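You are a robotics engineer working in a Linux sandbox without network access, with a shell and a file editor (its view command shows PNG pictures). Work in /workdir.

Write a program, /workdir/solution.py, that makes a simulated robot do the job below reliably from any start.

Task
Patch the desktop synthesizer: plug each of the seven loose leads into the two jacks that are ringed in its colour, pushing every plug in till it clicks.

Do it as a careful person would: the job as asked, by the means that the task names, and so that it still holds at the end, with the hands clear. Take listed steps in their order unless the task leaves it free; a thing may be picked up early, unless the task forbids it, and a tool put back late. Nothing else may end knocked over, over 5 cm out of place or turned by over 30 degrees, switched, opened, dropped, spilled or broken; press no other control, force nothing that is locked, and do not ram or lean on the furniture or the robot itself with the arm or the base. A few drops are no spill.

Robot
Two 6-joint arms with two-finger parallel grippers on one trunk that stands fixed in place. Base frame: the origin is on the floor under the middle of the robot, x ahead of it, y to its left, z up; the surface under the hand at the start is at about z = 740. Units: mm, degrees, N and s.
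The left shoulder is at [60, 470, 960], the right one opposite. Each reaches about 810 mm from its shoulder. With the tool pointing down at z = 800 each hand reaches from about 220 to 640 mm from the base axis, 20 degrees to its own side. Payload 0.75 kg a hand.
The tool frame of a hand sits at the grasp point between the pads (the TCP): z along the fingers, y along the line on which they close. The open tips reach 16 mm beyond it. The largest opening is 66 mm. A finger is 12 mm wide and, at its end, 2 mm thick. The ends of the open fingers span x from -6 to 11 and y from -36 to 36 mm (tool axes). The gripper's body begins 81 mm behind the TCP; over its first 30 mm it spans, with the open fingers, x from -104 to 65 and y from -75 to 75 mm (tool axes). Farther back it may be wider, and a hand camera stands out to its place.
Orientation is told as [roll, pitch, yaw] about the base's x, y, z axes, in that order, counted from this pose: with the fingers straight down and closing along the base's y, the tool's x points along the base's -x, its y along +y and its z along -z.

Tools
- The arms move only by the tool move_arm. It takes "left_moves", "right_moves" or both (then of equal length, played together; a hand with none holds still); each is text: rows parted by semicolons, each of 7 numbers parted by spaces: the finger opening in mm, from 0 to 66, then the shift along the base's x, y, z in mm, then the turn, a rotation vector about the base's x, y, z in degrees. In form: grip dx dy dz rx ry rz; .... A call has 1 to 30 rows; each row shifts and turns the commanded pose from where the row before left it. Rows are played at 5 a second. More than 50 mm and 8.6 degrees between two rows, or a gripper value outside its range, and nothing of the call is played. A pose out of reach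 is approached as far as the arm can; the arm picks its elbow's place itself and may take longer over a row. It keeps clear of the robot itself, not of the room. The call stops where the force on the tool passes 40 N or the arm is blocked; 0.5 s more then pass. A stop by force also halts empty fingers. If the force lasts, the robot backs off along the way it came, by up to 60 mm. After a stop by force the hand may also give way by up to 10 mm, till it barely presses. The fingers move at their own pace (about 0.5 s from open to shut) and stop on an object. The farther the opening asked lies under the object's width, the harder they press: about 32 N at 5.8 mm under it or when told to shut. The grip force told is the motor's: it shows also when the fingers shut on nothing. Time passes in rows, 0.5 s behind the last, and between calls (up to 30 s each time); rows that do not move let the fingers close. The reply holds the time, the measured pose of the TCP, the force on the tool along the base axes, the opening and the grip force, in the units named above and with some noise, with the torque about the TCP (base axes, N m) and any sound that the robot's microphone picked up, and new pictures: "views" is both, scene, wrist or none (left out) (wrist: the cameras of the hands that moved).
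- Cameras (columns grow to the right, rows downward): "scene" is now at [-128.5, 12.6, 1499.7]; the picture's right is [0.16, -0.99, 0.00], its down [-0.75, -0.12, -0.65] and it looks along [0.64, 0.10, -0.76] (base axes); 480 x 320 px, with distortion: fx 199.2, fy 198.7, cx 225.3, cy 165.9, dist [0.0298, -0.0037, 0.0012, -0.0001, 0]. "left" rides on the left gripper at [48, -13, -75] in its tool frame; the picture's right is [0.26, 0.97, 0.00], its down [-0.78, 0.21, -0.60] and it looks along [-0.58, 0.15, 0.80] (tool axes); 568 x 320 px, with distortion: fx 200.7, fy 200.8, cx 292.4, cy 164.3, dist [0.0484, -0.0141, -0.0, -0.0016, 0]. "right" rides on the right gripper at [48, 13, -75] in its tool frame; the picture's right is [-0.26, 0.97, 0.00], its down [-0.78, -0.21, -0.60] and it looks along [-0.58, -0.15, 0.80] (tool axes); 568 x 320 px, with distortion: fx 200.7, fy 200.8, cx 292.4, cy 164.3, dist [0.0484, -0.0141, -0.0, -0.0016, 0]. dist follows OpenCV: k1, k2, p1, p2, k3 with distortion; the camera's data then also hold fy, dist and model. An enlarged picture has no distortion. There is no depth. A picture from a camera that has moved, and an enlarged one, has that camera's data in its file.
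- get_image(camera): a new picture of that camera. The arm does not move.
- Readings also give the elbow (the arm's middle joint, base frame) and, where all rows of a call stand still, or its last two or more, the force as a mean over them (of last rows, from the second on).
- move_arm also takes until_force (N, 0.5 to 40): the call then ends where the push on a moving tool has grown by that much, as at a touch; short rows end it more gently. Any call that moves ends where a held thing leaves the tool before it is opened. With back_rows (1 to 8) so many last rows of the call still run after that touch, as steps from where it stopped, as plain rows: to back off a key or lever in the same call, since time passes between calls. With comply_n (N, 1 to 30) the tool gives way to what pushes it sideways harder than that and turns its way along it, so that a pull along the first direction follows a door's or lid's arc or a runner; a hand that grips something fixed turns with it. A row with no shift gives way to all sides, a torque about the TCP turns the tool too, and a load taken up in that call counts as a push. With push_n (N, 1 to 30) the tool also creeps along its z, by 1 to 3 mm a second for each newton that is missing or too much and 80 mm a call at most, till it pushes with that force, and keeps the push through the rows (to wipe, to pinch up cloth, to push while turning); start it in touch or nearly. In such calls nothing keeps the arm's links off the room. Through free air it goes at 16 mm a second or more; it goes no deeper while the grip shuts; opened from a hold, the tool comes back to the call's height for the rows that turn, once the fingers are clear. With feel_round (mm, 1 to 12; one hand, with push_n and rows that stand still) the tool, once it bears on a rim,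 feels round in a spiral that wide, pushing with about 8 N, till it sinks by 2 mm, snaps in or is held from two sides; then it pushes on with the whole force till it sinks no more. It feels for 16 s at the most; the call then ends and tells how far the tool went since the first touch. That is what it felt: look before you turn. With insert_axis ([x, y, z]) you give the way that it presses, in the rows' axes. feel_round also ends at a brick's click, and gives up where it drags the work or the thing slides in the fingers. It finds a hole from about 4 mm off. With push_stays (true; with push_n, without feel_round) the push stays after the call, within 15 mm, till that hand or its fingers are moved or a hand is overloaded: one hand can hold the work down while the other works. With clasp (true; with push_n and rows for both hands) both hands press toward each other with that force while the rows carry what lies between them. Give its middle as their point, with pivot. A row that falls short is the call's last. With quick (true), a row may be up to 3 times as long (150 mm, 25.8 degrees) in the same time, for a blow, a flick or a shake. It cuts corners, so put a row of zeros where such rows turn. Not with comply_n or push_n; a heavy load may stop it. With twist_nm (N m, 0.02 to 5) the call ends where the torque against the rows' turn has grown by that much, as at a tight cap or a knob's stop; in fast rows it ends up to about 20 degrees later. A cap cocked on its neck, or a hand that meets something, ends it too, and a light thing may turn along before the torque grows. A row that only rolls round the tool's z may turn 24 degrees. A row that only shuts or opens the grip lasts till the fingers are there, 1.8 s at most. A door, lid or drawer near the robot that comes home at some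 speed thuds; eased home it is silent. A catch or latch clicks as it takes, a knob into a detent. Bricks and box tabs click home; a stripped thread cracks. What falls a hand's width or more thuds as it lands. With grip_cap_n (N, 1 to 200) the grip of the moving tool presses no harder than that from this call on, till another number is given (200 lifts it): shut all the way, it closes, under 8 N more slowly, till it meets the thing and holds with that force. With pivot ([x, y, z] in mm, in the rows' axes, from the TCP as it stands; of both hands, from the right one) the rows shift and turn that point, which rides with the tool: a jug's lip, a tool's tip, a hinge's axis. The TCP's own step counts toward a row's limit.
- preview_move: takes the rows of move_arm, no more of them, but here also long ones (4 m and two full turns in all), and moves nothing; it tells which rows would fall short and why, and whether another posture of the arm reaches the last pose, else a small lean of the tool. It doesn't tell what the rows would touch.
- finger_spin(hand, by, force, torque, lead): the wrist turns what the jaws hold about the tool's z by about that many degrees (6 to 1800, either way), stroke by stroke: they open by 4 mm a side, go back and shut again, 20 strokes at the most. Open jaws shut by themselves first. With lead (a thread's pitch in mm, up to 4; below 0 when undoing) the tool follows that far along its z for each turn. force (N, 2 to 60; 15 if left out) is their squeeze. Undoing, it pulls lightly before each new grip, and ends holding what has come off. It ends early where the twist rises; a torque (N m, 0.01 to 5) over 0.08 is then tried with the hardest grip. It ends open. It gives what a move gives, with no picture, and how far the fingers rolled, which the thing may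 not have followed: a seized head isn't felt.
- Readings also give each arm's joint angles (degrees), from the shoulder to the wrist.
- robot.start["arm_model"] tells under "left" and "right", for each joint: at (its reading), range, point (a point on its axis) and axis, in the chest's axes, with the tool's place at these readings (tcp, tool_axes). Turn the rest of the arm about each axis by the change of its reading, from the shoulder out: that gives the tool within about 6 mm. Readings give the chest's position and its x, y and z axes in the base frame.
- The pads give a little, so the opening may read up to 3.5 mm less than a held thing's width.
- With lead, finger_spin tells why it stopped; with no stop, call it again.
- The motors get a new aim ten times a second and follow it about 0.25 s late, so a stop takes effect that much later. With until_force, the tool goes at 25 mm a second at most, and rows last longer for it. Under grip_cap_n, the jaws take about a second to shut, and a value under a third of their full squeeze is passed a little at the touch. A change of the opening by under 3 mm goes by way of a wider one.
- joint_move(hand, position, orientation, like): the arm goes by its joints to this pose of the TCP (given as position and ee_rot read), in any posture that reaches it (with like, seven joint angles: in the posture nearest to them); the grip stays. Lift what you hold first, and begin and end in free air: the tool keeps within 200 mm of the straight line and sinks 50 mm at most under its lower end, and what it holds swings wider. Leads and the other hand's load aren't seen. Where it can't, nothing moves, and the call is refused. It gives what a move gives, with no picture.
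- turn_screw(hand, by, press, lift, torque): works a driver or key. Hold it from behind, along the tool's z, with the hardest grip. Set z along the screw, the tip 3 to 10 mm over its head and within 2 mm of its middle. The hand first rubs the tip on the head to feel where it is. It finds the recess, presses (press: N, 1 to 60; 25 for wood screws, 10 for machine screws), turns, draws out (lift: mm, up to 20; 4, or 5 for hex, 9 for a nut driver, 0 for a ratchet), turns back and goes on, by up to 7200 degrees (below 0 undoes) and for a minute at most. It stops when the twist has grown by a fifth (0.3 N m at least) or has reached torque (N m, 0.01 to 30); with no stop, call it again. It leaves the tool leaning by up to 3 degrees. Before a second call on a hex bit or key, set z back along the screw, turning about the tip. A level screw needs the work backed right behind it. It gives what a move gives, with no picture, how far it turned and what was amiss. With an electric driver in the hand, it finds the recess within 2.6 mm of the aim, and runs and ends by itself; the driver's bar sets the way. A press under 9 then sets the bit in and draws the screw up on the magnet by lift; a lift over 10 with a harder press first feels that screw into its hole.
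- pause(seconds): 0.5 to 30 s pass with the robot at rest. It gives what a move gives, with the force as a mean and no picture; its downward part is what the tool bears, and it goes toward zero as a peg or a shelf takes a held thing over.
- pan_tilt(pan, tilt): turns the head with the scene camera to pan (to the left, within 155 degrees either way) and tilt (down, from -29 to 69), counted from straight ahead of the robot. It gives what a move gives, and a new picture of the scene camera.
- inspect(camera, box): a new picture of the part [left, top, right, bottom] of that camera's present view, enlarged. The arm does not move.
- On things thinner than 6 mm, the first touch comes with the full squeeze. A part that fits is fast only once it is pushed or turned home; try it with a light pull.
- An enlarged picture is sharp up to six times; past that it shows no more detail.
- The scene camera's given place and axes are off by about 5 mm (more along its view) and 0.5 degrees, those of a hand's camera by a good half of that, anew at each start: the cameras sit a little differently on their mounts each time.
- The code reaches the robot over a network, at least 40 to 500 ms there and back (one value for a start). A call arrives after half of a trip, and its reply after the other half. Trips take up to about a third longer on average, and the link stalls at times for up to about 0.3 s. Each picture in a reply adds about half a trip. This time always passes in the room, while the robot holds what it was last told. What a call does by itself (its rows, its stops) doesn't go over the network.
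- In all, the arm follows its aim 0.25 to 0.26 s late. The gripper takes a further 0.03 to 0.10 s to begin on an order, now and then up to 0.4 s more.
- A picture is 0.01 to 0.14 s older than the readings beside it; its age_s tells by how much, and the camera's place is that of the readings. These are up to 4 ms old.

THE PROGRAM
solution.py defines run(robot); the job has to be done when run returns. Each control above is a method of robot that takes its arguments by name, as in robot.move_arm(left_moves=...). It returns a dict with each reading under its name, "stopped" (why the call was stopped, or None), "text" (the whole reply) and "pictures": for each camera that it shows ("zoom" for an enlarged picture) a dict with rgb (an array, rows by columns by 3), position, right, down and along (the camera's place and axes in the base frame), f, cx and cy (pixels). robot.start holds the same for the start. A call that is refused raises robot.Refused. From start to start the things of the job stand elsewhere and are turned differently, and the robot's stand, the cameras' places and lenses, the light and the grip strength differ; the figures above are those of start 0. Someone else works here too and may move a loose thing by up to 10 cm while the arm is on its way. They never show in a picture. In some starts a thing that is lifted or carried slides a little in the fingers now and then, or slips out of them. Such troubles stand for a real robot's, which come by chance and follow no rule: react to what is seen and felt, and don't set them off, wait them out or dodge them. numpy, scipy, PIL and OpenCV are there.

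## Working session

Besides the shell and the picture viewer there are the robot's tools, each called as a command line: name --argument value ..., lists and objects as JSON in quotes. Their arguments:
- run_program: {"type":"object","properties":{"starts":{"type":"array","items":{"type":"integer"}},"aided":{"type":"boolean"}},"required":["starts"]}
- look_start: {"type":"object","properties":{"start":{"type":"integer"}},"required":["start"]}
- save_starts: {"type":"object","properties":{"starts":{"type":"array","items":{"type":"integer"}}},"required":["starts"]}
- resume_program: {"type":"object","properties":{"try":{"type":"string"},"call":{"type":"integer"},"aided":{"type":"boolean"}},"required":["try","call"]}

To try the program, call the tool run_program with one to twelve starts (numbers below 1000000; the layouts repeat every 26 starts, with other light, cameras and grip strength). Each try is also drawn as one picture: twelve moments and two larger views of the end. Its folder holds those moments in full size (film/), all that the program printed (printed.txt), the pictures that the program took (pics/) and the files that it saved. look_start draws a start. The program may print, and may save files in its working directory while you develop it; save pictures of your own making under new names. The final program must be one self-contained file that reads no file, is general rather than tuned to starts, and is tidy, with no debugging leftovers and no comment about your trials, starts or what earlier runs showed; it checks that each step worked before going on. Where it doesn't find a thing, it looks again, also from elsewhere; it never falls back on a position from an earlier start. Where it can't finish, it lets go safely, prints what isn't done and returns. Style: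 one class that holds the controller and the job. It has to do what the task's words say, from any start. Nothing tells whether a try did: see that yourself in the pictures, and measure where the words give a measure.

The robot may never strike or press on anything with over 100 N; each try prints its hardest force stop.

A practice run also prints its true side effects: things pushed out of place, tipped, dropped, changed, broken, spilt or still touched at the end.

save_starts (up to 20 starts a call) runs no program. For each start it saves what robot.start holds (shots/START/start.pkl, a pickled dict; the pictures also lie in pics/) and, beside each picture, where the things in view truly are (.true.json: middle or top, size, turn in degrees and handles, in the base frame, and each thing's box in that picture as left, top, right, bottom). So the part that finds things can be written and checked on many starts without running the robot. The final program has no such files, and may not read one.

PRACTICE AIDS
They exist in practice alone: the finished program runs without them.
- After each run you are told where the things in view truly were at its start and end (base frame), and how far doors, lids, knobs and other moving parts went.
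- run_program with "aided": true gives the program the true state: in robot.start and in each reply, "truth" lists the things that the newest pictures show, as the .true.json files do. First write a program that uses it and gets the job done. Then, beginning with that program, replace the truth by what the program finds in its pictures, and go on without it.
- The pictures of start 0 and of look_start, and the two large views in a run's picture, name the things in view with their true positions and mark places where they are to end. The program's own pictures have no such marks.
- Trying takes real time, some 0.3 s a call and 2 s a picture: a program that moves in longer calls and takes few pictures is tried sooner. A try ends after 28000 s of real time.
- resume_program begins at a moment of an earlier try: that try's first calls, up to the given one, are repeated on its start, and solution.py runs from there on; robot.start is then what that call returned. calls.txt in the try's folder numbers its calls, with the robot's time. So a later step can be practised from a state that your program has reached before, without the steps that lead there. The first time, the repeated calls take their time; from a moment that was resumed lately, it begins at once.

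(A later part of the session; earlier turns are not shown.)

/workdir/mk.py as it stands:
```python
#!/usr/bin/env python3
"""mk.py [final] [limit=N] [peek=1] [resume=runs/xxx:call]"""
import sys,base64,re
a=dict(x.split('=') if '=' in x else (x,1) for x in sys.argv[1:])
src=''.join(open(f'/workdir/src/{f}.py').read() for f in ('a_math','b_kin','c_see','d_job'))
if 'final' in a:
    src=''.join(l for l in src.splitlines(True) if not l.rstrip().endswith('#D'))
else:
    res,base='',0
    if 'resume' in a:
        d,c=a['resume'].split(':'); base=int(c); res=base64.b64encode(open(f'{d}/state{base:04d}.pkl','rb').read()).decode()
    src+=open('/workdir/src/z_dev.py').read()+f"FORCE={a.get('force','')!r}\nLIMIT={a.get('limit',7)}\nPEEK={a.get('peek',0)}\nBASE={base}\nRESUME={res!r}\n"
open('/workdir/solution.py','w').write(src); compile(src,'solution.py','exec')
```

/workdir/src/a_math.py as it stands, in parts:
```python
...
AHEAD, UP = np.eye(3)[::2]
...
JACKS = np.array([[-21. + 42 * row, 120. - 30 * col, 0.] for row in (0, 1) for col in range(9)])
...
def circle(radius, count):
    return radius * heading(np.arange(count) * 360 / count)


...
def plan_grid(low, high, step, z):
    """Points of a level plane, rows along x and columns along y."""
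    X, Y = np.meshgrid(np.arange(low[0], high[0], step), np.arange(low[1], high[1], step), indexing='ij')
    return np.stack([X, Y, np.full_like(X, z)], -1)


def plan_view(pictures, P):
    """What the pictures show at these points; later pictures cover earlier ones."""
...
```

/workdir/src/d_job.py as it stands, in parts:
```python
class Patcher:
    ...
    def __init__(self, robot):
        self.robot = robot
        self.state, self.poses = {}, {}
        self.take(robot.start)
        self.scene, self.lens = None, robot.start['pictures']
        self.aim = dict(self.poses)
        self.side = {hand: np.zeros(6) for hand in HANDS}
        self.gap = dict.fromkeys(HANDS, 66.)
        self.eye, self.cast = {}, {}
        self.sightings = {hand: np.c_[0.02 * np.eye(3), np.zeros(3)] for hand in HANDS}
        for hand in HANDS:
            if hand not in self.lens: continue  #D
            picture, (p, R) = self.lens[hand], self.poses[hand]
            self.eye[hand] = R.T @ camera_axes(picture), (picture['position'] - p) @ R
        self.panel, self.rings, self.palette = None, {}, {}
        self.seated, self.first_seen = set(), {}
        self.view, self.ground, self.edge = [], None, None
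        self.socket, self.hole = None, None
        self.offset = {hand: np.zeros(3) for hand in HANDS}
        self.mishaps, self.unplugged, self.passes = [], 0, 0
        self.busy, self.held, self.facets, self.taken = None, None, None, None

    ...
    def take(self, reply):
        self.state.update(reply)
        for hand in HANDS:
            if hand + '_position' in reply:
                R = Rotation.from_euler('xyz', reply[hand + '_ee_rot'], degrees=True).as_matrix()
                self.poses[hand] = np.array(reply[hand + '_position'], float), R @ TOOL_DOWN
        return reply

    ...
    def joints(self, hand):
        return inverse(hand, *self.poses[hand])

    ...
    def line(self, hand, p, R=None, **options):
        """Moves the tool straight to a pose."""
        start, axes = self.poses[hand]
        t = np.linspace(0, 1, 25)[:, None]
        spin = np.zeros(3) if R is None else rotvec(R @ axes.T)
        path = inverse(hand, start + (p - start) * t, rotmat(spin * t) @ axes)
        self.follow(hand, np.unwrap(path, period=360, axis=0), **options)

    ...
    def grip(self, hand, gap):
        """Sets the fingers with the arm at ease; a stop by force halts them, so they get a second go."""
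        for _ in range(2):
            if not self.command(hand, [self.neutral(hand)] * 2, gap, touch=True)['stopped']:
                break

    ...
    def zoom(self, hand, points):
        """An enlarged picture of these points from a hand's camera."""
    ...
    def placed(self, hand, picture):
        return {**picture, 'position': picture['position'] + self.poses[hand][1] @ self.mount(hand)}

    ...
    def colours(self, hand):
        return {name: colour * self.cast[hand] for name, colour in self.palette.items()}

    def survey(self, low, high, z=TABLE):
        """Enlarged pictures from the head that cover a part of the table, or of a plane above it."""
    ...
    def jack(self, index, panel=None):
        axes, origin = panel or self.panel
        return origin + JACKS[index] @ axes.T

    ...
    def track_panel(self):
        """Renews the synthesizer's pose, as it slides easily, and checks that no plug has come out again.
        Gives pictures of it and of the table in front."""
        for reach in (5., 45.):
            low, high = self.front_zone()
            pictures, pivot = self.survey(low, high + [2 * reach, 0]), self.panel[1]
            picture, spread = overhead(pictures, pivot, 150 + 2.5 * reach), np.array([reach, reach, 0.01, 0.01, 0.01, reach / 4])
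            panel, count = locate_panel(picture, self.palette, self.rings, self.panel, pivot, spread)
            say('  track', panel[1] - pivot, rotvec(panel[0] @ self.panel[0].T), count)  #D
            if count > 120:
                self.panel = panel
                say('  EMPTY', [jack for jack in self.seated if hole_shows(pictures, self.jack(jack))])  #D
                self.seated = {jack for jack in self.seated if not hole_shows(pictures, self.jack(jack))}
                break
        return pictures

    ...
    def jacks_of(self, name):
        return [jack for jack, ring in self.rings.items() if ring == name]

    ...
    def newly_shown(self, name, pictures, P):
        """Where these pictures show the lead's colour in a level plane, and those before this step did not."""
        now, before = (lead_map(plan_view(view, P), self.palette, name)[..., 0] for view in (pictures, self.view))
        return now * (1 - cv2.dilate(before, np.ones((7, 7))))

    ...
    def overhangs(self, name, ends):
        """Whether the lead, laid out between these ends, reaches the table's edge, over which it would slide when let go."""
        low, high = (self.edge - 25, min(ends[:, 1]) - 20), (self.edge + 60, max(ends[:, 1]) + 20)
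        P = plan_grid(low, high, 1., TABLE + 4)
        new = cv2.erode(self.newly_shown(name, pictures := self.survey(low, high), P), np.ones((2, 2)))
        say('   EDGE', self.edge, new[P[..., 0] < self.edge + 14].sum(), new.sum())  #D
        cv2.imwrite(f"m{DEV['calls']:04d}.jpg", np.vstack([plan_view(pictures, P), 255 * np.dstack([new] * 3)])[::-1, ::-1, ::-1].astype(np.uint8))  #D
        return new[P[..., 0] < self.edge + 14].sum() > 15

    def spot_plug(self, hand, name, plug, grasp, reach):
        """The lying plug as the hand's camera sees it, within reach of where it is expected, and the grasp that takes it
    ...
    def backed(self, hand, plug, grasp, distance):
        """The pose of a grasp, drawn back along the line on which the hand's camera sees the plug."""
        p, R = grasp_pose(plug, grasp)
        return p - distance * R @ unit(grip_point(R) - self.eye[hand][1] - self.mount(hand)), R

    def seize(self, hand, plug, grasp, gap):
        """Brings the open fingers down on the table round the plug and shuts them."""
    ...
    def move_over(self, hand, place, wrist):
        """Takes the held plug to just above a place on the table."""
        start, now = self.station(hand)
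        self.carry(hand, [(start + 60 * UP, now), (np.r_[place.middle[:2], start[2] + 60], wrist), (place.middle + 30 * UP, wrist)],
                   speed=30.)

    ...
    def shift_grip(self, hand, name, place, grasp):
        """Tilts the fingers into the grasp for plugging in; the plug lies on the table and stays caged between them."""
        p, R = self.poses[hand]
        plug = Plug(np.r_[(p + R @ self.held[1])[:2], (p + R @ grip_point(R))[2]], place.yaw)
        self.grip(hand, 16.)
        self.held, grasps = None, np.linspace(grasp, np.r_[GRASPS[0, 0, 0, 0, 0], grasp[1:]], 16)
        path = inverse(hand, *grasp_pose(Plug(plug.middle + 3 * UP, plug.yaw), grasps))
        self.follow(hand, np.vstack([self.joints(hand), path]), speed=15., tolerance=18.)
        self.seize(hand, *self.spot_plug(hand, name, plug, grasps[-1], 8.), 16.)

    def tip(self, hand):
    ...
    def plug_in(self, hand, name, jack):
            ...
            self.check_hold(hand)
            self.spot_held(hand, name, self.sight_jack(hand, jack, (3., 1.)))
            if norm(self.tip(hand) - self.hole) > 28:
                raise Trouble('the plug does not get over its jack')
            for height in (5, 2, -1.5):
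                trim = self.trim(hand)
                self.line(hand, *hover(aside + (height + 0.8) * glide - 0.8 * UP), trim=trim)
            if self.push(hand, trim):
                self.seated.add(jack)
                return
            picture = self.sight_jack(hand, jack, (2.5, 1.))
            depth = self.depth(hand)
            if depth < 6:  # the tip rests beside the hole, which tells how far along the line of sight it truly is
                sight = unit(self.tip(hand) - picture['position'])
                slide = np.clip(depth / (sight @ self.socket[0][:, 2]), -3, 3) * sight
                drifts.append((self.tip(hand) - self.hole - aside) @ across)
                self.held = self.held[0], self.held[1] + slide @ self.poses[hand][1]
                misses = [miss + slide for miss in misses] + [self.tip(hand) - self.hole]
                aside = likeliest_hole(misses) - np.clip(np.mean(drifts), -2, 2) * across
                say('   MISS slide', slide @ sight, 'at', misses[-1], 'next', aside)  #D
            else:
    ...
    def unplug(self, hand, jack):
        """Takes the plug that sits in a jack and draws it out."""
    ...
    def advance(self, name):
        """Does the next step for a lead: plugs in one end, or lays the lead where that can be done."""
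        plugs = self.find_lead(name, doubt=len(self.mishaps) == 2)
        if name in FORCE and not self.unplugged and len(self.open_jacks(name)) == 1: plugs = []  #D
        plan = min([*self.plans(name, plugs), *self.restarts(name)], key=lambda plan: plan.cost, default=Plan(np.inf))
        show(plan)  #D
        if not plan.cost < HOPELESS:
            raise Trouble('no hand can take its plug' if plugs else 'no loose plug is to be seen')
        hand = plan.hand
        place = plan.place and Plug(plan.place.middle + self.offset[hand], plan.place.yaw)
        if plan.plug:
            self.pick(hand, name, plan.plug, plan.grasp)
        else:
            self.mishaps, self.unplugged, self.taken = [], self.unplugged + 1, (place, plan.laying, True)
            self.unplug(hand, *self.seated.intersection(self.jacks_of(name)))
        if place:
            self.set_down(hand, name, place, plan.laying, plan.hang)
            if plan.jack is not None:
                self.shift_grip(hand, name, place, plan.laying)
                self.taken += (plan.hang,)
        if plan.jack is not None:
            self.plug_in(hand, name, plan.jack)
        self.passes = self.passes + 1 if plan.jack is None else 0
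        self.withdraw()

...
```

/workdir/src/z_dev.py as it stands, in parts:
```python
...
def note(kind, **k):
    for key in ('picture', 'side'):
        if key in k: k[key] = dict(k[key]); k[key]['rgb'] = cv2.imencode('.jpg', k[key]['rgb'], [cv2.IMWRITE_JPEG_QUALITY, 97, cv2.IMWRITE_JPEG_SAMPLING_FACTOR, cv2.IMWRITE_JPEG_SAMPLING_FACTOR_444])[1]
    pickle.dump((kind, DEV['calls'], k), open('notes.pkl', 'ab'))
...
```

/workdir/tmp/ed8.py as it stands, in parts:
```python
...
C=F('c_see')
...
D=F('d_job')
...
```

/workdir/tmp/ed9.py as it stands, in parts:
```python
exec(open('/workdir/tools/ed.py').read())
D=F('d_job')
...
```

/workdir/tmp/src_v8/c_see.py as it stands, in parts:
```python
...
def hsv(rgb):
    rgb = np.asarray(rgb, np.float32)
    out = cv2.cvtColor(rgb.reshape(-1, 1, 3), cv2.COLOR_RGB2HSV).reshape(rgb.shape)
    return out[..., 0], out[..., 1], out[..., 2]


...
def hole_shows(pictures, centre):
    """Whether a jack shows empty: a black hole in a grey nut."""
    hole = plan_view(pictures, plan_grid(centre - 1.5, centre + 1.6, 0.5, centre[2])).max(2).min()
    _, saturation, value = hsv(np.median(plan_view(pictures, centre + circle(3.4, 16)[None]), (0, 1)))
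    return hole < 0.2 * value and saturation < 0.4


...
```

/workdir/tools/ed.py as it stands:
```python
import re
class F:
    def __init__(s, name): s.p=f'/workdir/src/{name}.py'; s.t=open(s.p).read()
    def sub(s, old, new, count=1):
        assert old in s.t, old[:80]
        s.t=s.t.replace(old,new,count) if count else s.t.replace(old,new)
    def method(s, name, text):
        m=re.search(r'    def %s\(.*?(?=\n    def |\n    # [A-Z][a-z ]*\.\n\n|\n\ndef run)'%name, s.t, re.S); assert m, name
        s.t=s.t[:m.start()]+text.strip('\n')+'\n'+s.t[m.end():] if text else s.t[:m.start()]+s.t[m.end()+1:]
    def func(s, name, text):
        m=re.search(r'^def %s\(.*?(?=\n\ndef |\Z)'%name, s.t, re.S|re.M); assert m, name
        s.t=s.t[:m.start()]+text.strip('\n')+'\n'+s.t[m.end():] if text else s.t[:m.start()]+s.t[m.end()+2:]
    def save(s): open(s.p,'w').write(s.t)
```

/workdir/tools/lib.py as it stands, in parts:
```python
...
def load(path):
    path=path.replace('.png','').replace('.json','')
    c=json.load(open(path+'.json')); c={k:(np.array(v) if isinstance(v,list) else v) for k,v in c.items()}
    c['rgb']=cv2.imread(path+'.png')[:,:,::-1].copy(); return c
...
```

```bash
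cd /workdir; grep -n "red\|PLAN" runs/036_start85/out.txt | tail -32 | cut -c1-190; ls runs/036_start85/film; ls runs/036_start85/s0*.jpg | tail -8
```

```text
700: 756 == red t=929.2 real=3010 seated=[3, 6, 8, 10, 12, 13, 14, 15, 16, 17]
703: 764   seen red []
704: 774   seen red []
705: 781   seen red [(0.4, array([258., 500., 745.]), 80)]
706: 788   seen red []
707: 795   seen red []
708: 802   seen red []
709: 802  PLAN inf None None None jack None | None
710:red lead: no loose plug is to be seen
715: 809  PLAN 4.45 right (439,-342)@-170 [-15. 180.  12.  12.] jack 5 via (326,-74)@94 [-15. 180.   0.   0.] HANG | pick 1.9 travel 0.4 lay 0.0 turn 0.0 bare 0.1 move 0.7 pass 2.7 seat 1.2
763: 856  PLAN 2.31 right (364,-335)@-100 [ 35. 180.  12.  12.] jack 1 | pick 1.2 trail 0.0 seat [1.  1.1]
780: 876  PLAN 5.38 right None [ 40. 180.   0.   0.] jack None via (324,-49)@94 [ 40. 180.   0.   0.] HANG | None
795: 893  PLAN 4.27 right (352,-38)@-150 [-15. 180.   0. -12.] jack 1 via (324,-49)@95 [-15. 180.   0.   0.]  | pick 1.2 travel 0.3 lay 0.0 turn 0.1 bare 0.2 move 0.9 pass 2.7 seat 1.2
835: 934 == red t=1130.5 real=4763 seated=[1, 3, 5, 6, 8, 10, 12, 13, 14, 15, 16, 17]
838: 942   seen red []
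839: 952   seen red []
840: 959   seen red [(0.41, array([258., 500., 745.]), 80)]
841: 966   seen red []
842: 973   seen red []
843: 980   seen red []
844: 980  PLAN inf None None None jack None | None
845:red lead: no loose plug is to be seen
846: 980 == red t=1155.1 real=4981 seated=[1, 3, 5, 6, 8, 10, 12, 13, 14, 15, 16, 17]
849: 988   seen red []
850: 998   seen red []
851:1005   seen red [(0.36, array([258., 500., 745.]), 80)]
852:1012   seen red []
853:1019   seen red []
854:1026   seen red []
855:1026  PLAN inf None None None jack None | None
856:red lead: no loose plug is to be seen
861:Not fully plugged in: red
00_0s.png
01_41s.png
02_82s.png
03_142s.png
04_200s.png
05_279s.png
06_386s.png
07_543s.png
08_711s.png
09_887s.png
10_1038s.png
11_1181s.png
runs/036_start85/s0893.jpg
runs/036_start85/s0934.jpg
runs/036_start85/s0940.jpg
runs/036_start85/s0958.jpg
runs/036_start85/s0965.jpg
runs/036_start85/s0972.jpg
runs/036_start85/s0979.jpg
runs/036_start85/s0986.jpg
```

```bash
cd /workdir; cat src/a_math.py | sed -n 1,110p
```

```text
import collections
import contextlib
import itertools

import cv2
import numpy as np
from scipy.optimize import least_squares
from scipy.spatial.transform import Rotation

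# The robot.
HANDS = ('left', 'right')
SHOULDER = {'left': np.array([60., 470., 960.]), 'right': np.array([60., -470., 960.])}
JOINT_SIGNS = {'left': np.array([-1, 1, 1, -1, 1, -1]), 'right': np.ones(6)}
TOOL_DOWN = np.diag([-1., 1., -1.])
UPPER_ARM, UPPER_ARM_ANGLE = np.hypot(300, 59.55), np.degrees(np.arctan2(59.55, 300))
FOREARM, HAND_LENGTH = 300., 199.7
FRICTION = np.array([0.33, 0.56, 0.42, 0.04, 0.08, 0.2])  # degrees that a moving joint trails its command
TRIM = np.array([0.6, 0.8, 0.8, 3., 1., 3.])  # and by how much that may vary
STIFFNESS = np.array([75., 255., 215., 16., 70., 10.])  # N m per radian
STAND_FRONT, STAND_TOP = 195., 835.
TABLE = 740.
AHEAD, UP = np.eye(3)[::2]
WORKSPACE = np.array([[200., -730.], [690., 590.]])

# The synthesizer, about the middle of its jacks: x toward the knobs, y to the left.
PANEL_HEIGHT = 43.
CASE = np.array([[-49., -155., -PANEL_HEIGHT], [79., 155., 0.]])
JACKS = np.array([[-21. + 42 * row, 120. - 30 * col, 0.] for row in (0, 1) for col in range(9)])
RING = 12.
HUES = {'red': 2, 'orange': 25, 'yellow': 50, 'green': 128, 'blue': 222, 'purple': 278}
LEADS = (*HUES, 'white')
BOUNCE_HUE = 4.  # light thrown back by the wood shifts warm colours this far toward red

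# A plug, along its axis from the middle of its body.
TIP, FRONT, GRIP, REAR, TAIL = 26., 12., -6., -13., -21.
PLUG_RADIUS, PIN_RADIUS, TIP_RADIUS = 5.2, 1.6, 0.8
HEXAGON = np.array([(0, 6 * np.cos(a), 6 * np.sin(a)) for a in np.radians(np.arange(0, 360, 60))])
# Its outline: place along the axis, radius, share of the radius to the side, and which end (0 for the flanks).
OUTLINE = np.array([(along, radius, side, 0) for side in (-1, 1) for along, radius in
                    [(a, 5.75) for a in np.linspace(-11, 10, 8)] + [(-16, 3.5), (-18, 3.2), (-20, 2.9), (-24, 1.8)]]
                   + [(FRONT, 5.6, side, 1) for side in np.linspace(-0.7, 0.7, 8)]
                   + [(REAR, 5.6, side, -1) for side in (-0.9, -0.8, 0.8, 0.9)])
HANG_HEIGHT = TABLE + 455  # with one plug held this high, the other hangs well clear of the table
HANG_SPAN, LAID_SPAN = 320., 275.  # how far the hand draws a hanging lead out, and how far apart its plugs then are
SLACK = 210.  # a lying plug is dragged till it is this near to its mate's jack

# Ways to take a lying plug: tilt toward its pin, roll of the hand, lean about its axis, and skew that shutting takes out.
# The first two tilts, with the first roll, are fit for plugging in.
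GRASPS = np.stack(np.meshgrid((40., 35., 25., 15., 0., -15., -25., -35.), (180., 0.), (0., -12., 12.),
                              (0., -12., 12., -24., 24.), indexing='ij'), -1)
TURNS = (*range(-165, 181, 15), -97, -83, 83, 97)  # of a plug that is set down, from the synthesizer's x
AZIMUTHS = np.arange(-100, 101, 5.)  # of the fingers over the panel
PUSHES = ((7, 0), (11, 0), (15, 0), (20, 0), (20, 5), (20, -5), (26, 0), (30, 0))  # force, and angle to rock a plug that jams
HOPELESS = 40.  # a plan that costs more is not tried

Plug = collections.namedtuple('Plug', 'middle yaw')
Plan = collections.namedtuple('Plan', 'cost hand plug grasp jack place laying hang', defaults=(None,) * 7)


class Trouble(Exception):
    """A step has not worked."""


def turn(axis, degrees):
    """Rotation matrices about the x (0), y (1) or z (2) axis."""
    a = np.radians(degrees)
    R = np.zeros(np.shape(a) + (3, 3))
    i, j = (axis + 1) % 3, (axis + 2) % 3
    R[..., axis, axis] = 1
    R[..., i, i] = R[..., j, j] = np.cos(a)
    R[..., j, i] = np.sin(a)
    R[..., i, j] = -np.sin(a)
    return R


def rotvec(R):
    return np.degrees(Rotation.from_matrix(R).as_rotvec())


def rotmat(vector):
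    return Rotation.from_rotvec(np.radians(vector)).as_matrix()


def wrap(degrees):
    return (np.asarray(degrees) + 180) % 360 - 180


def norm(v):
    return np.linalg.norm(v, axis=-1)


def heading(degrees):
    return turn(2, degrees)[..., 0]


def bearing(v):
    return np.degrees(np.arctan2(v[..., 1], v[..., 0]))


def ramp(x, low, high):
    return np.clip((x - low) / (high - low), 0, 1)


def excess(x, limit, scale):
    return (np.maximum(x - limit, 0) / scale) ** 2


def least(costs):
    return np.unravel_index(costs.argmin(), costs.shape)
```

View /workdir/runs/036_start85/s0934.jpg

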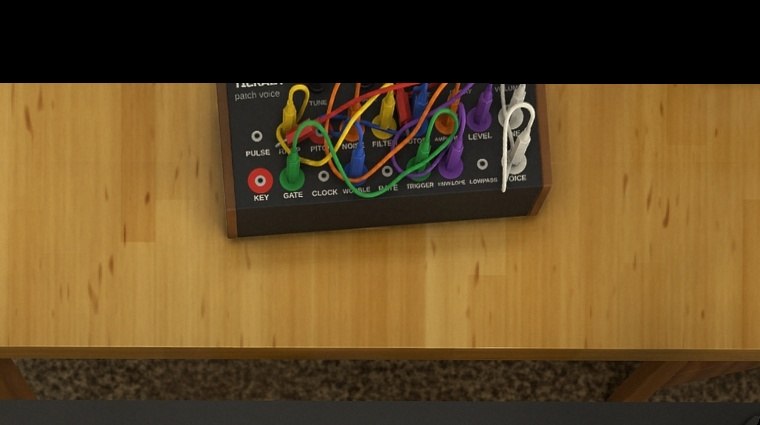

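```bash
cd /workdir; sed -n 655,702p runs/036_start85/out.txt | cut -c1-170;  sed -n 763,780p runs/036_start85/out.txt | cut -c1-170
```

```text
 677    azimuth 20.0 oblique -28.72 glide [-0.8 -0.4  1. ]
 678     miss [ 0.1 -1.5 -0.2] [ 64.5  29.4  99.4 -63.2  27.9  85.8] [-5.3, -7.1, 1.9]
 679     miss [-0.4 -0.6 -1.5] [ 63.   34.5  95.3 -64.5  26.3  86. ] [-3.4, -6.6, 3.5]
 680     miss [ 0.  -1.1  0. ] [ 62.5  35.5  94.5 -64.8  26.   86.2] [-4.0, -6.4, 2.8]
 681    panel right [-0.2 -0.1 -0.4] [-4.5 -2.1  4.3] count 168
 681    tip [-7.  -3.5  9.5] slant 0.23
 681    held [ 0.1 -0.  -0.2] pitch -3.64 count 44 needed 55 angle 47.26 
 682     miss [-0.4  0.  -0.1] [ 62.4  36.4  93.9 -65.8  25.5  87.5] [-3.4, -7.1, 3.5]
 683     miss [-0.2  0.6  0.7] [ 62.2  37.   93.3 -66.4  25.3  87.7] [-4.6, -7.6, 2.4]
 684     miss [-0.7 -1.4 -0.6] [ 61.9  37.7  92.9 -66.7  25.1  87.7] [-6.5, -8.1, 4.4]
 685    push 7 0 [-0.7 -1.4 -7.2] [2.4, 5.2, 7.2]
 686    heard snap move_arm
 686    push 11 0 [ -1.4  -1.9 -12.7] [2.2, 3.9, 9.8]
 687    push 17 0 [ -2.3  -1.7 -14. ] [0.1, -0.4, 19.9]
 690     miss [-0.9 -0.1 -0.1] [ 63.   16.  101.4 -65.7  24.4  89.2] [-0.2, 0.8, -5.4]
 691 == red t=879.6 real=2668 seated=[0, 3, 6, 8, 10, 12, 13, 14, 15, 16, 17]
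 697   track [ 0. -0.  0.] [ 0. -0.  0.] 355
 697   EMPTY []
 697   seen red [(1.0, array([ 402., -221.,  745.]), -90)]
 697  PLAN 8.27 right None [ 40. 180.   0.   0.] jack None via (321,124)@95 [ 40. 180.   0.   0.] HANG | None
 699     miss [ 0.1  0.5 -0.2] [ 66.2  27.6 101.8 -77.   30.5 104.6] [-3.4, -7.0, 2.8]
 700    panel right [ 1.7 -3.4 -2.3] [-4.8 -2.1  3.9] count 206
 700    tip [-29.3  -8.1  57. ] slant 5.48
 701     miss [-0.4  0.3 -0.9] [ 64.9  34.5  98.7 -83.4  29.3 104.4] [-4.0, -7.2, 3.3]
 702    panel right [ 0.2 -0.7 -0.8] [-4.8 -2.2  4.1] count 158
 702    tip [-12.6  -5.8  17.7] slant 0.08
 703     miss [-0.2  0.2 -0.9] [ 63.7  40.2  95.4 -89.   28.1 109.2] [-3.3, -6.3, 4.4]
 705    pull 12 [0.4 1.8 1.7] [-1.0, 0.0, -14.2]
 706    heard pop move_arm
 706    pull 17 [ 9.4 10.7 31. ] [2.0, 1.3, -2.2]
 707     miss [-0.7 -0.2 -5. ] [ 63.8  33.2  95.4 -76.3  28.9  94.6] [3.6, 8.0, -5.9]
 708     miss [-1.   0.5 -0.5] [53.8 20.  45.6 -0.3 67.7 41.5] [-7.7, -10.8, -9.5]
red lead: the fingers do not hold the plug
 710    heard thud joint_move
 710 == red t=904.3 real=2736 seated=[3, 6, 8, 10, 12, 13, 14, 15, 16, 17]
 716   track [1.5 1.  0. ] [ 0.  -0.  -0.7] 335
 716   EMPTY []
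 718   seen red []
 728   seen red []
 735   seen red []
 742   seen red []
 749   seen red []
 756   seen red []
 756  PLAN inf None None None jack None | None
red lead: no loose plug is to be seen
 756 == red t=929.2 real=3010 seated=[3, 6, 8, 10, 12, 13, 14, 15, 16, 17]
 762   track [-0. -0.  0.] [0. 0. 0.] 332
 762   EMPTY []
 856  PLAN 2.31 right (364,-335)@-100 [ 35. 180.  12.  12.] jack 1 | pick 1.2 trail 0.0 seat [1.  1.1]
 858     miss [ 0.4 -1.  -1.1] [ 49.1  23.8 118.6 -35.4  63.3 -16.1] [-5.2, -4.8, 2.3]
 860    spot [ 360.  -334.3  744.5] -89.23 pitch 9.9 agree 0.91 mount [ 0.3  3.2 -1. ]
 861     miss [ 0.9 -0.4 -1.5] [ 46.5  31.  116.5 -38.3  58.5 -13.6] [-4.2, -3.1, 3.1]
 863    spot [ 360.5 -334.6  744.6] -89.42 pitch 9.22 agree 0.95 mount [ 0.3  3.2 -1.1]
 863    exact [-2.4 -1.9  5.1] pitch 14.91 count 78
 863    offset [-5.1  2.   4.8]
 864     miss [-0.7  0.1  1.9] [ 45.8  33.9 115.3 -39.5  57.2 -12.8] [-8.6, -3.3, 15.0]
 865    gap 10.1
 866    held [-0.6 -0.2  0.8] pitch 13.38 count 70 needed 36 angle 41.52 
 867     miss [-0.1  0.8  0.1] [ 65.6  23.2 106.4 -58.2  30.6  90.4] [-3.1, -7.1, 1.7]
green lead: the fingers do not hold the plug
 869     miss [-0.7  4.  -2.8] [ 67.5   7.5 111.2 -58.8  30.3  91.8] [0.5, 0.3, -5.3]
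 870 == green t=1053.5 real=4144 seated=[3, 5, 6, 8, 10, 12, 13, 14, 15, 16, 17]
 876   track [ 0. -0.  0.] [ 0. -0.  0.] 303
 876   EMPTY []
 876   seen green [(1.0, array([378., -26., 745.]), -150), (0.33, array([420., -85., 745.]), -103)]
 876  PLAN 5.38 right None [ 40. 180.   0.   0.] jack None via (324,-49)@94 [ 40. 180.   0.   0.] HANG | None
```

```bash
cd /workdir; cp -r src tmp/src_v9; python3 - <<'EOF'
exec(open('/workdir/tools/ed.py').read()); D=F('d_job')
D.sub("""        new = cv2.erode(self.newly_shown(name, pictures := self.survey(low, high), P), np.ones((2, 2)))
""","""        pictures = self.survey(low, high)
        new = cv2.erode(self.newly_shown(name, pictures, P), np.ones((2, 2))) > 0.6
""")
D.sub("""        self.seize(hand, *self.spot_plug(hand, name, plug, grasps[-1], 8.), 16.)
""","""        plug, grasp = self.spot_plug(hand, name, plug, grasps[-1], 8.)
        self.line(hand, *self.backed(hand, plug, grasp, 6), speed=15., tolerance=18.)
        self.seize(hand, plug, grasp, 16.)
""")
D.sub("""            self.unplug(hand, *self.seated.intersection(self.jacks_of(name)))
""","""            self.unplug(hand, *self.seated.intersection(self.jacks_of(name)))
            self.move_over(hand, place, self.joints(hand)[3:])
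""")
D.sub("""                self.seated.add(jack)
                return
""","""                self.seated.add(jack)
                self.grip(hand, 17.)  #D
                note('seat', picture=self.placed(hand, self.zoom(hand, np.vstack([self.hole + circle(30, 8), self.hole + 30 * UP]))), hand=hand, jack=jack, name=name, panel=self.socket, palette=self.colours(hand), rings=self.rings, pose=self.poses[hand], held=self.held, facets=self.facets)  #D
                return
""")
D.save()
EOF
sed -n 1,330p src/c_see.py
```

```text
def unit(v):
    return v / np.maximum(norm(v), 1e-6)[..., None]


def hsv(rgb):
    rgb = np.asarray(rgb, np.float32)
    out = cv2.cvtColor(rgb.reshape(-1, 1, 3), cv2.COLOR_RGB2HSV).reshape(rgb.shape)
    return out[..., 0], out[..., 1], out[..., 2]


def table_colour(rgb, guess):
    """The commonest colour near the guess."""
    flat = rgb.reshape(-1, 3)[::7].astype(float)
    for tolerance in (8, 5, 4):
        near = flat[(unit(flat) @ unit(guess) > np.cos(np.radians(tolerance))) & (norm(flat) > 0.4 * norm(guess))]
        if len(near) > len(flat) / 20:
            guess = np.median(near, 0)
    return guess


def hue_window(hue, own, others):
    """One at the own hue, falling to zero about halfway to the nearest other hue on either side."""
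    gaps = (np.array(others) - own) % 360
    offset = wrap(hue - own)
    return ramp(np.where(offset > 0, offset / min(gaps.min(), 75), -offset / min(360 - gaps.max(), 75)), 0.62, 0.36)


def lead_map(rgb, palette, name):
    """Three channels for a view of the table: the lead's colour, the grey of a pin, and how pale things are."""
    cast = table_colour(rgb, palette['table']) / palette['table']
    hue, saturation, value = hsv(cv2.GaussianBlur(rgb.astype(np.float32), (0, 0), 0.7))
    known = {key: hsv(colour * cast) for key, colour in palette.items()}
    hues = {key: h - BOUNCE_HUE * (key in ('orange', 'yellow')) for key, (h, _, _) in known.items() if key != 'white'}
    hues['yellow'] = min(hues['yellow'], hues['table'] + 10)
    grey = ramp(saturation / known['table'][1], 0.85, 0.6)
    light = value / known[name][2]
    if name == 'white':
        colour = ramp(saturation / known['table'][1], 0.75, 0.55) * ramp(light, 0.33, 0.47)
    else:
        least = 0.3 if name == 'orange' else 0.08
        colour = hue_window(hue, hues.pop(name), list(hues.values()))
        colour *= ramp(saturation / known[name][1], 0.35, 0.55) * ramp(light, least, 1.6 * least)
    return np.dstack([colour, grey, 1 - saturation / known['table'][1]]).astype(np.float32)


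def patch(along, across):
    return np.array([[a, b, 0.] for a in along for b in across])


def plug_likeness(look, centres, yaws):
    """Scores lying plugs: a thick body with free sides, a cable at one end and a pin at the other."""
    def at(along, across, channel=0):
        return look(centres[:, None] + patch(along, across) @ np.swapaxes(turn(2, yaws), -1, -2))[..., channel]

    length = (-10, -5, 0, 5, 10)
    body = at(length, (-3.5, 0, 3.5)).mean(1) ** 2 * (1 - at(length, (-10, 10)).mean(1))
    neck = at((-15, -18, -21), (0,)).mean(1) * (1 - at((-19, -22), (-7, 7)).mean(1))
    nose = (1 - at((19, 22), (-5, 5)).mean(1)) * (1 - 0.7 * at((31, 35), (-1.5, 1.5)).mean(1))
    pin = np.clip(1.5 * at((18, 20, 22), (0,), 1).mean(1) - at((19, 22), (-5, 5), 1).mean(1), 0, 1)
    cable = at((-25, -29, -33, -37), np.arange(-9, 9.1, 1.5)).reshape(len(centres), 4, -1)
    cable = np.minimum(1.5 * (cable.max(2) - cable.mean(2)), 1).mean(1)
    return body * nose * (0.4 + 0.6 * neck) * (0.4 + 0.6 * cable) * (0.5 + 0.5 * pin)


def find_plugs(maps, P):
    """Lying plugs in a 1 mm plan view of one colour: (score, middle of the body, heading of the pin), best first."""
    thick = cv2.GaussianBlur(maps[..., 0], (0, 0), 3)
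    thick *= thick - cv2.GaussianBlur(maps[..., 0], (0, 0), 9) > 0.2
    seeds = P[::2, ::2][thick[::2, ::2] > 0.6]
    if not len(seeds):
        return []
    seeds = seeds[::len(seeds) // 900 + 1]
    centres, yaws = np.repeat(seeds, 36, 0), np.tile(np.arange(36) * 10., len(seeds))
    scores = plug_likeness(lambda Q: sample(maps, (Q - P[0, 0])[..., 1::-1]), centres, yaws)
    found = []
    while scores.max() > 0.3:
        near = norm(centres - centres[scores.argmax()]) < 17
        weight = np.clip(scores - 0.85 * scores.max(), 0, None) * near * (abs(wrap(yaws - yaws[scores.argmax()])) < 45)
        found.append((scores.max(), weight @ centres / weight.sum(), bearing(weight @ heading(yaws))))
        scores[near] = 0
    return found


def climb(score, spread, counts):
    """The change with the best score, by random search under a Gaussian prior."""
    random, mean, covariance = np.random.default_rng(0), np.zeros(len(spread)), np.diag(spread ** 2)
    for count in counts:
        changes = random.multivariate_normal(mean, covariance, count)
        best = changes[np.argsort(0.5 * ((changes / spread) ** 2).sum(1) - score(changes))[:50]]
        mean, covariance = best.mean(0), np.cov(best.T) * 1.5 + np.diag((spread * 0.015) ** 2)
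    return mean


def plug_rim(eye, middles, pins, swell, margin):
    """Points just inside and just outside the outline of plugs (rows) as seen from the eye."""
    along, radius, across, ahead = OUTLINE.T
    radius = radius + swell[:, None] * (radius > 5)
    centres = middles[:, None] + along[:, None] * pins[:, None]
    sight = unit(centres - eye)
    side = unit(np.cross(pins[:, None], sight))
    onward = np.cross(sight, side) * ahead[:, None]
    bulge = abs((sight * pins[:, None]).sum(-1)) * np.sqrt(1 - across ** 2)
    rim = centres + radius[..., None] * (side * across[:, None] + onward * bulge[..., None])
    outward = np.where(ahead[:, None] == 0, side * across[:, None], onward)
    return rim - margin * outward, rim + margin * outward


def fit_plug(picture, colour, shown, axes, middle, spread):
    """Fits a plug's outline to a map of its colour, where that is not hidden.

    spread: along, across and up in mm, pitch and yaw in degrees. Gives its axes, its middle and the agreement.
    """
    def moved(changes):
        return axes @ turn(2, changes[..., 4]) @ turn(1, changes[..., 3]), middle + changes[..., :3] @ axes.T

    def agreement(changes):
        R, middles = moved(changes)
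        inner, outer = (sample(image, project(picture, P))
                        for P in plug_rim(picture['position'], middles, R[..., 0], changes[:, 5], margin))
        weight = inner[..., 1] * outer[..., 1]
        return (weight * (inner[..., 0] - outer[..., 0])).sum(1), weight.sum(1)

    spread, found = np.r_[spread, 0.25], np.zeros(6)
    for margin, counts in ((1.8, (2000, 1000, 500, 500)), (0.7, (500,) * 7)):
        blur = 0.7 * margin * picture['f'] / norm(middle - picture['position'])
        image = np.dstack([cv2.GaussianBlur(colour, (0, 0), blur), shown])
        narrow = np.minimum(spread, [1.5, 1.5, 4, 8, 4, 1]) if margin < 1 else spread
        found = found + climb(lambda changes: 3 * agreement(found + changes)[0], narrow, counts)
    (total,), (weight,) = agreement(found[None])
    return *moved(found), total / max(weight, 10) / 0.85


def plug_edges(eye):
    """The edges of a plug that show from an eye, in its own axes: points, directions, and body (0), pin (1) or tip (2)."""
    sides = np.roll(HEXAGON, -1, 0) - HEXAGON
    facing = unit(HEXAGON + sides / 2) @ eye > PLUG_RADIUS
    rows = []
    for k, (corner, side) in enumerate(zip(HEXAGON, sides)):
        if facing[k] or facing[k - 1]:
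            rows += [(*corner + along * AHEAD, *AHEAD, 0) for along in np.arange(-10, 11.5, 1.5)]
        if facing[k] != (eye[0] > FRONT):
            rows += [(*corner + share * side + FRONT * AHEAD, *side / 6, 0) for share in np.linspace(0.12, 0.88, 7)]
    across = unit(np.cross(AHEAD, eye))
    end = TIP * AHEAD + TIP_RADIUS * unit(eye * [0, 1, 1]) * np.sign(TIP - eye[0])
    rows += [(*along * AHEAD + radius * across, *AHEAD, 1) for along in range(18, 24) for radius in (-PIN_RADIUS, PIN_RADIUS)]
    rows += [(*end + aside * across, *across, 2) for aside in np.linspace(-0.3, 0.3, 7)]
    rows = np.array(rows)
    return rows[:, :3], rows[:, 3:6], rows[:, 6].astype(int)


def seek_edges(picture, images, axes, middle, reach):
    """A plug's edges that show within reach of where they are expected: points, kinds, normals and pixels."""
    points, directions, kinds = plug_edges((picture['position'] - middle) @ axes)
    uv, onward, core = (project(picture, middle + P @ axes.T)
                        for P in (points, points + 0.1 * directions, points * AHEAD - (directions[:, :1] == 0) * AHEAD))
    along = unit(onward - uv)
    normals = along[:, ::-1] * [1, -1]
    normals *= np.sign(((uv - core) * normals).sum(1))[:, None]
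    steps = np.linspace(-1, 1, 41) * np.where(kinds == 2, 2.5, reach)[:, None] * picture['f'] / norm(middle - picture['position'])
    profiles = np.mean([sample(images, (uv + k * along)[:, None] + steps[..., None] * normals[:, None]) for k in (-1, 0, 1)], 0)
    slopes = np.gradient(profiles[..., :4], axis=1) / np.diff(steps)[:, :1, None]
    strength = cv2.GaussianBlur(np.where(kinds[:, None] > 0, -100 * slopes[..., 3], norm(slopes[..., :3])), (9, 1), 1.5)
    peaks, heights = strength.argmax(1), strength.max(1)
    weights = np.clip(strength - 0.6 * heights[:, None], 1e-9, None) * (abs(np.arange(41) - peaks[:, None]) < 10)
    seen = uv + normals * ((weights * steps).sum(1) / weights.sum(1))[:, None]
    good = (heights > 2.5) & (abs(peaks - 20) < 17) & (profiles[..., 4].min(1) > 0.9)
    return points[good], kinds[good], normals[good], seen[good]


def gauge_plug(picture, pale, shown, axes, middle, spread):
    """The exact pose of a near plug from its edges: how many of them agree, its axes and its middle."""
    def moved(x):
        return axes @ turn(2, x[4]) @ turn(1, x[3]) @ turn(0, x[5]), middle + axes @ x[:3]

    def residuals(x):
        R, centre = moved(x)
        off = ((project(picture, centre + points @ R.T) - seen) * normals).sum(1)
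        return np.r_[off / np.array([0.12, 0.2, 0.12])[kinds] * norm(middle - picture['position']) / picture['f'], x / spread]

    images, found = np.dstack([cv2.GaussianBlur(picture['rgb'].astype(np.float32), (0, 0), 0.6), pale, shown]), np.zeros(6)
    limit = 2.5 * np.maximum(spread, 1)
    for reach in (1.4, 1., 0.7):
        points, kinds, normals, seen = seek_edges(picture, images, *moved(found), reach)
        fit = least_squares(residuals, found, bounds=(-limit, limit), loss='cauchy', f_scale=1.5 + 6 * (reach > 1), max_nfev=12)
        found = fit.x
    return np.exp(-fit.fun[:-6] ** 2 / 2).sum(), *moved(found)


def match_plug(picture, pale, shown, axes, middle, pitch):
    """The best gauging of a plug whose roll is unknown and whose pitch is known only to so many degrees."""
    return max((gauge_plug(picture, pale, shown, axes @ turn(1, tilt) @ turn(0, roll), middle, (3, 2, 4, pitch, 3, 20))
                for roll in range(-20, 40, 10) for tilt in (0, pitch, 2 * pitch)), key=lambda fit: fit[0])


def finger_mask(picture, fingers):
    """One where a picture is not covered by these fingers (sets of corners)."""
    shown = np.ones(picture['rgb'].shape[:2], np.float32)
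    for corners in fingers:
        hull = cv2.convexHull(np.round(project(picture, corners)).astype(np.int32))
        cv2.fillConvexPoly(shown, hull, 0)
        cv2.polylines(shown, [hull], True, 0, int(2 * picture['f'] / norm(corners[0] - picture['position'])) + 1)
    return shown


def find_grid(pictures):
    """The pose of the field of jacks, as bright discs on a dark panel."""
    step, pad = 2., 70
    P = plan_grid(WORKSPACE[0], WORKSPACE[1], step, TABLE + PANEL_HEIGHT)
    radius = np.hypot(*np.mgrid[-9:10, -9:10]) * step
    inner, outer = radius < RING - 1, (radius > RING + 1) & (radius < RING + 5)
    discs = cv2.filter2D(np.log(plan_view(pictures, P).max(2) + 20), -1, inner / inner.sum() - outer / outer.sum())
    rows, columns = discs.shape
    discs = np.pad(np.clip(discs, -1, 0.5), pad)
    best = (-np.inf, None)
    for yaw in np.arange(-45, 45.1, 1.5):
        offsets = np.round(JACKS @ turn(2, yaw).T / step).astype(int) + pad
        score = sum(discs[i:i + rows, j:j + columns] for i, j, _ in offsets)
        if score.max() > best[0]:
            best = (score.max(), (turn(2, yaw), P[np.unravel_index(score.argmax(), score.shape)]))
    return best[1]


def ring_maps(rgb, palette):
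    """For a view of the panel: a map of each ring colour and of the dark ground."""
    hue, saturation, value = hsv(cv2.GaussianBlur(rgb.astype(np.float32), (0, 0), 0.7))
    known = {name: hsv(colour) for name, colour in palette.items() if name != 'table'}
    light = value / np.median([v for _, _, v in known.values()])
    maps = {'dark': ramp(light, 0.55, 0.4) * ramp(saturation, 0.55, 0.4)}
    for name, (h, s, _) in known.items():
        if name == 'white':
            maps[name] = ramp(saturation, 0.42, 0.3) * ramp(light, 0.42, 0.6)
        else:
            others = [other[0] for key, other in known.items() if key not in (name, 'white')]
            maps[name] = hue_window(hue, h, others) * ramp(saturation / s, 0.45, 0.65) * ramp(light, 0.12, 0.22)
    return {name: m.astype(np.float32) for name, m in maps.items()}


def nudged(pose, change, pivot):
    """A pose after shifts and turns (six numbers each) about a pivot."""
    R = rotmat(change[..., 3:])
    return R @ pose[0], R @ (pose[1] - pivot) + pivot + change[..., :3]


def seek_rings(picture, maps, rings, pose, pivot, spread):
    """A rough pose of the panel by random search about a guess."""
    names = list(maps)
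    stack = np.stack([np.pad(maps[name], 1, constant_values=0.6 if name == 'dark' else 0.3) for name in names])
    points = np.vstack([JACKS[jack] + circle(r, 8) for jack in rings for r in (RING - 3, RING + 2.3)])
    layers = np.repeat([names.index(key) for name in rings.values() for key in (name, 'dark')], 8)
    weights = np.tile(np.repeat([1, 0.3], 8), len(rings))

    def score(changes):
        R, t = nudged(pose, changes, pivot)
        uv = project(picture, points @ np.swapaxes(R, 1, 2) + t[:, None])
        u, v = (np.clip(uv[..., k] + 1.5, 0, stack.shape[2 - k] - 1).astype(int) for k in (0, 1))
        return stack[layers, v, u] @ weights

    return nudged(pose, climb(score, spread, (2500, 2000) + (600,) * 7), pivot)


def ring_edges(picture, maps, rings, pose, reach):
    """Where the rings' outer edges show: their jacks, outward directions and pixels."""
    value, outward = picture['rgb'].max(2).astype(np.float32), circle(1, 48)
    radii, found = RING + np.linspace(-reach - 0.8, reach + 0.8, 41), []
    for jack, name in rings.items():
        uv = project(picture, (JACKS[jack] + outward[:, None] * radii[:, None]) @ pose[0].T + pose[1])
        inside, dark = sample(maps[name], uv), sample(maps['dark'], uv)
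        fall = cv2.GaussianBlur(-np.diff(sample(value, uv)), (7, 1), 1.5)
        for k in np.flatnonzero(in_view(picture, uv).all(1)):
            m = fall[k, 4:-4].argmax() + 4
            if min(inside[k, :m].max(), dark[k, m + 1:].max()) > 0.7 and fall[k, m] > 0:
                weight = np.clip(fall[k, m - 4:m + 5] - 0.4 * fall[k, m], 0, None)
                at = m + 0.5 + weight @ np.arange(-4, 5) / weight.sum()
                found.append([*JACKS[jack], *outward[k], *(np.interp(at, np.arange(41), side) for side in uv[k].T)])
    return np.split(np.array(found).reshape(-1, 8), [3, 6], 1)


def fit_rings(picture, maps, rings, pose, pivot, spread):
    """The exact pose of the panel from its rings' edges, and how many edge points agree with it."""
    limit = np.r_[4 * spread, 2]
    for reach in (2.5, 1.2):
        centres, outward, seen = ring_edges(picture, maps, rings, pose, reach)
        if len(seen) < 25:
            return pose, 0
        ahead, behind = (project(picture, (centres + RING * outward + side * np.cross(UP, outward)) @ pose[0].T + pose[1])
                         for side in (0.1, -0.1))
        normals = unit(ahead - behind)[:, ::-1] * [1, -1]

        def residuals(x):
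            R, t = nudged(pose, x[:6], pivot)
            off = project(picture, (centres + (RING + x[6]) * outward) @ R.T + t) - seen
            return np.r_[(off * normals).sum(1), 0.5 * x[:6] / spread, 2 * x[6]]

        fit = least_squares(residuals, np.zeros(7), bounds=(-limit, limit), loss='cauchy', f_scale=0.7, max_nfev=20)
        pose = nudged(pose, fit.x[:6], pivot)
    return pose, int((abs(fit.fun[:-7]) < 1).sum())


def locate_panel(picture, palette, rings, pose, pivot, spread):
    """The panel's pose and its count of edge points, from the better of a narrow and a wide search about a guess."""
    maps = ring_maps(picture['rgb'], palette)
    return max((fit_rings(picture, maps, rings, seek_rings(picture, maps, rings, pose, pivot, width * spread), pivot, spread)
                for width in (1, 2)), key=lambda fit: fit[1])


def hole_shows(pictures, centre):
    """Whether a jack shows empty: a black hole in a grey nut."""
    hole = plan_view(pictures, plan_grid(centre - 1.5, centre + 1.6, 0.5, centre[2])).max(2).min()
    _, saturation, value = hsv(np.median(plan_view(pictures, centre + circle(3.4, 16)[None]), (0, 1)))
    return hole < 0.2 * value and saturation < 0.4


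def sight_finger(picture, corners):
    """The direction in which a dark fingertip's upper corner truly shows, or None if it does not stand out."""
    half = int(0.07 * picture['f'])
    outline = project(picture, corners)
    corner = np.round(outline[2])
    drawn = np.zeros((2 * half + 1,) * 2, np.uint8)
    cv2.fillConvexPoly(drawn, cv2.convexHull(np.round((outline - corner + half) * 16).astype(np.int32)), 255, cv2.LINE_AA, 4)
    window = cv2.getRectSubPix(picture['rgb'].max(2).astype(np.float32), (4 * half + 1,) * 2, tuple(corner))
    low, high = np.percentile(window, (8, 70))
    dark = ramp((window - low) / max(high - low, 1), 0.7, 0.3).astype(np.float32)
    likeness = cv2.matchTemplate(dark, drawn.astype(np.float32), cv2.TM_CCOEFF_NORMED)
    if likeness.max() < 0.97:
        return None
    weight = np.clip(likeness - likeness.max() + 0.02, 0, None)
    u, v = outline[2] + (np.indices(weight.shape)[::-1] * weight).sum((1, 2)) / weight.sum() - half
    return camera_axes(picture) @ unit(np.array([u - picture['cx'], v - picture['cy'], picture['f']]))
```

```bash
cd /workdir; grep -h "EMPTY \[[0-9]" runs/03*/out.txt runs/04*/out.txt | wc -l; grep "EMPTY \[[0-9]" runs/03*/out.txt | head; python3 - <<'EOF'
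exec(open('/workdir/tools/lib.py').read())
pics=[load(f'runs/039_start151/pics/{n}_zoom.png') for n in (641,642,643,644)]
st=pickle.load(open('runs/037_start151/state0583.pkl','rb'))
axes,origin=st['panel']
P=plan_grid(origin[:2]-[45,150],origin[:2]+[45,150],0.25,origin[2])
v=plan_view(pics,P)[::-1,::-1,::-1].astype(np.uint8).copy()
for j in range(18):
    c=origin+JACKS[j]@axes.T
    hole = plan_view(pics, plan_grid(c - 1.5, c + 1.6, 0.5, c[2])).max(2).min()
    _, s, val = hsv(np.median(plan_view(pics, c + circle(3.4, 16)[None]), (0, 1)))
    print(j,round(float(hole)),round(float(s),2),round(float(val)),hole_shows(pics,c))
    u=(P[-1,-1]-c)/0.25; cv2.circle(v,(int(u[1]),int(u[0])),14,(255,0,255),1)
cv2.imwrite('tmp/a.png',v)
EOF
```

```text
2
runs/039_start151/out.txt: 591   EMPTY [8]
0 13 0.49 162 False
1 71 0.64 112 False
2 16 0.16 118 True
3 59 0.47 112 False
4 7 0.16 110 True
5 9 0.14 132 True
6 53 0.59 95 False
7 7 0.13 117 True
8 24 0.18 154 True
9 9 0.18 105 True
10 64 0.85 91 False
11 1 0.41 99 False
12 110 0.8 121 False
13 64 0.72 80 False
14 29 0.47 66 False
15 116 0.96 120 False
16 33 0.61 61 False
17 92 0.2 124 False
```

View /workdir/tmp/a.png

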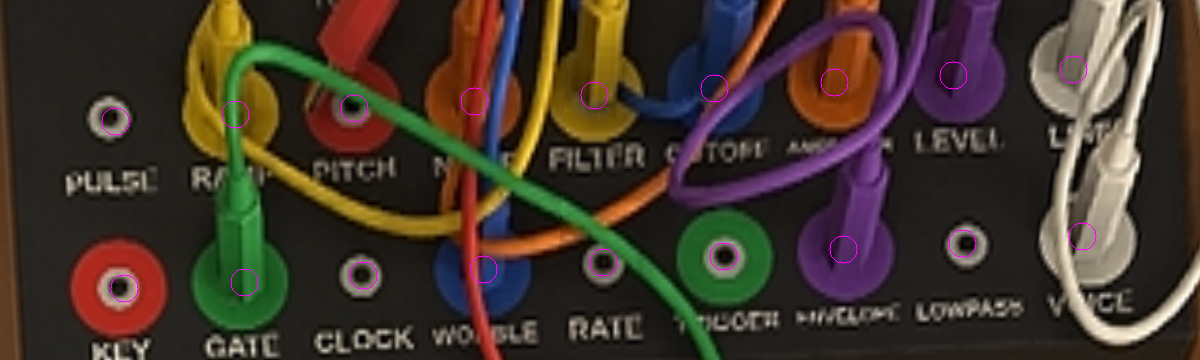

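```bash
cd /workdir; python3 - <<'EOF'
exec(open('/workdir/tools/ed.py').read()); D=F('d_job'); C=F('c_see')
C.sub("""    hole = plan_view(pictures, plan_grid(centre - 1.5, centre + 1.6, 0.5, centre[2])).max(2).min()
""","""    hole = np.percentile(plan_view(pictures, plan_grid(centre - 1.5, centre + 1.6, 0.5, centre[2])).max(2), 15)
""")
C.sub("hole < 0.2 * value and","hole < 0.3 * value and")
C.save()
D.sub("""        self.state, self.poses = {}, {}
""","""        self.state, self.poses, self.popped = {}, {}, False
""")
D.sub("""        self.state.update(reply)
""","""        self.state.update(reply)
        self.popped |= 'pop' in str(reply.get('heard'))
""")
D.sub("""as it slides easily, and checks that no plug has come out again.
        Gives pictures""","""as it slides easily, and once a plug has been heard to pop out, looks for empty
        jacks. Gives pictures""")
D.sub("{jack for jack in self.seated if not hole_shows(pictures, self.jack(jack))}","{jack for jack in self.seated if not (self.popped and hole_shows(pictures, self.jack(jack)))}")
D.save()
EOF
python3 - <<'EOF'
exec(open('/workdir/tools/lib.py').read())
pics=[load(f'runs/039_start151/pics/{n}_zoom.png') for n in (641,642,643,644)]
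st=pickle.load(open('runs/037_start151/state0583.pkl','rb'))
axes,origin=st['panel']
for j in range(18):
    c=origin+JACKS[j]@axes.T
    hole = np.percentile(plan_view(pics, plan_grid(c - 1.5, c + 1.6, 0.5, c[2])).max(2),15)
    _, s, val = hsv(np.median(plan_view(pics, c + circle(3.4, 16)[None]), (0, 1)))
    print(j,round(float(hole/val),2),round(float(s),2),hole_shows(pics,c),end=' | ')
EOF
./mk.py
```

```text
0 0.16 0.49 False | 1 0.68 0.64 False | 2 0.16 0.16 True | 3 0.68 0.47 False | 4 0.12 0.16 True | 5 0.11 0.14 True | 6 0.82 0.59 False | 7 0.15 0.13 True | 8 0.43 0.18 False | 9 0.21 0.18 True | 10 0.98 0.85 False | 11 0.05 0.41 False | 12 1.0 0.8 False | 13 1.21 0.72 False | 14 0.64 0.47 False | 15 1.0 0.96 False | 16 0.57 0.61 False | 17 0.8 0.2 False | 
```

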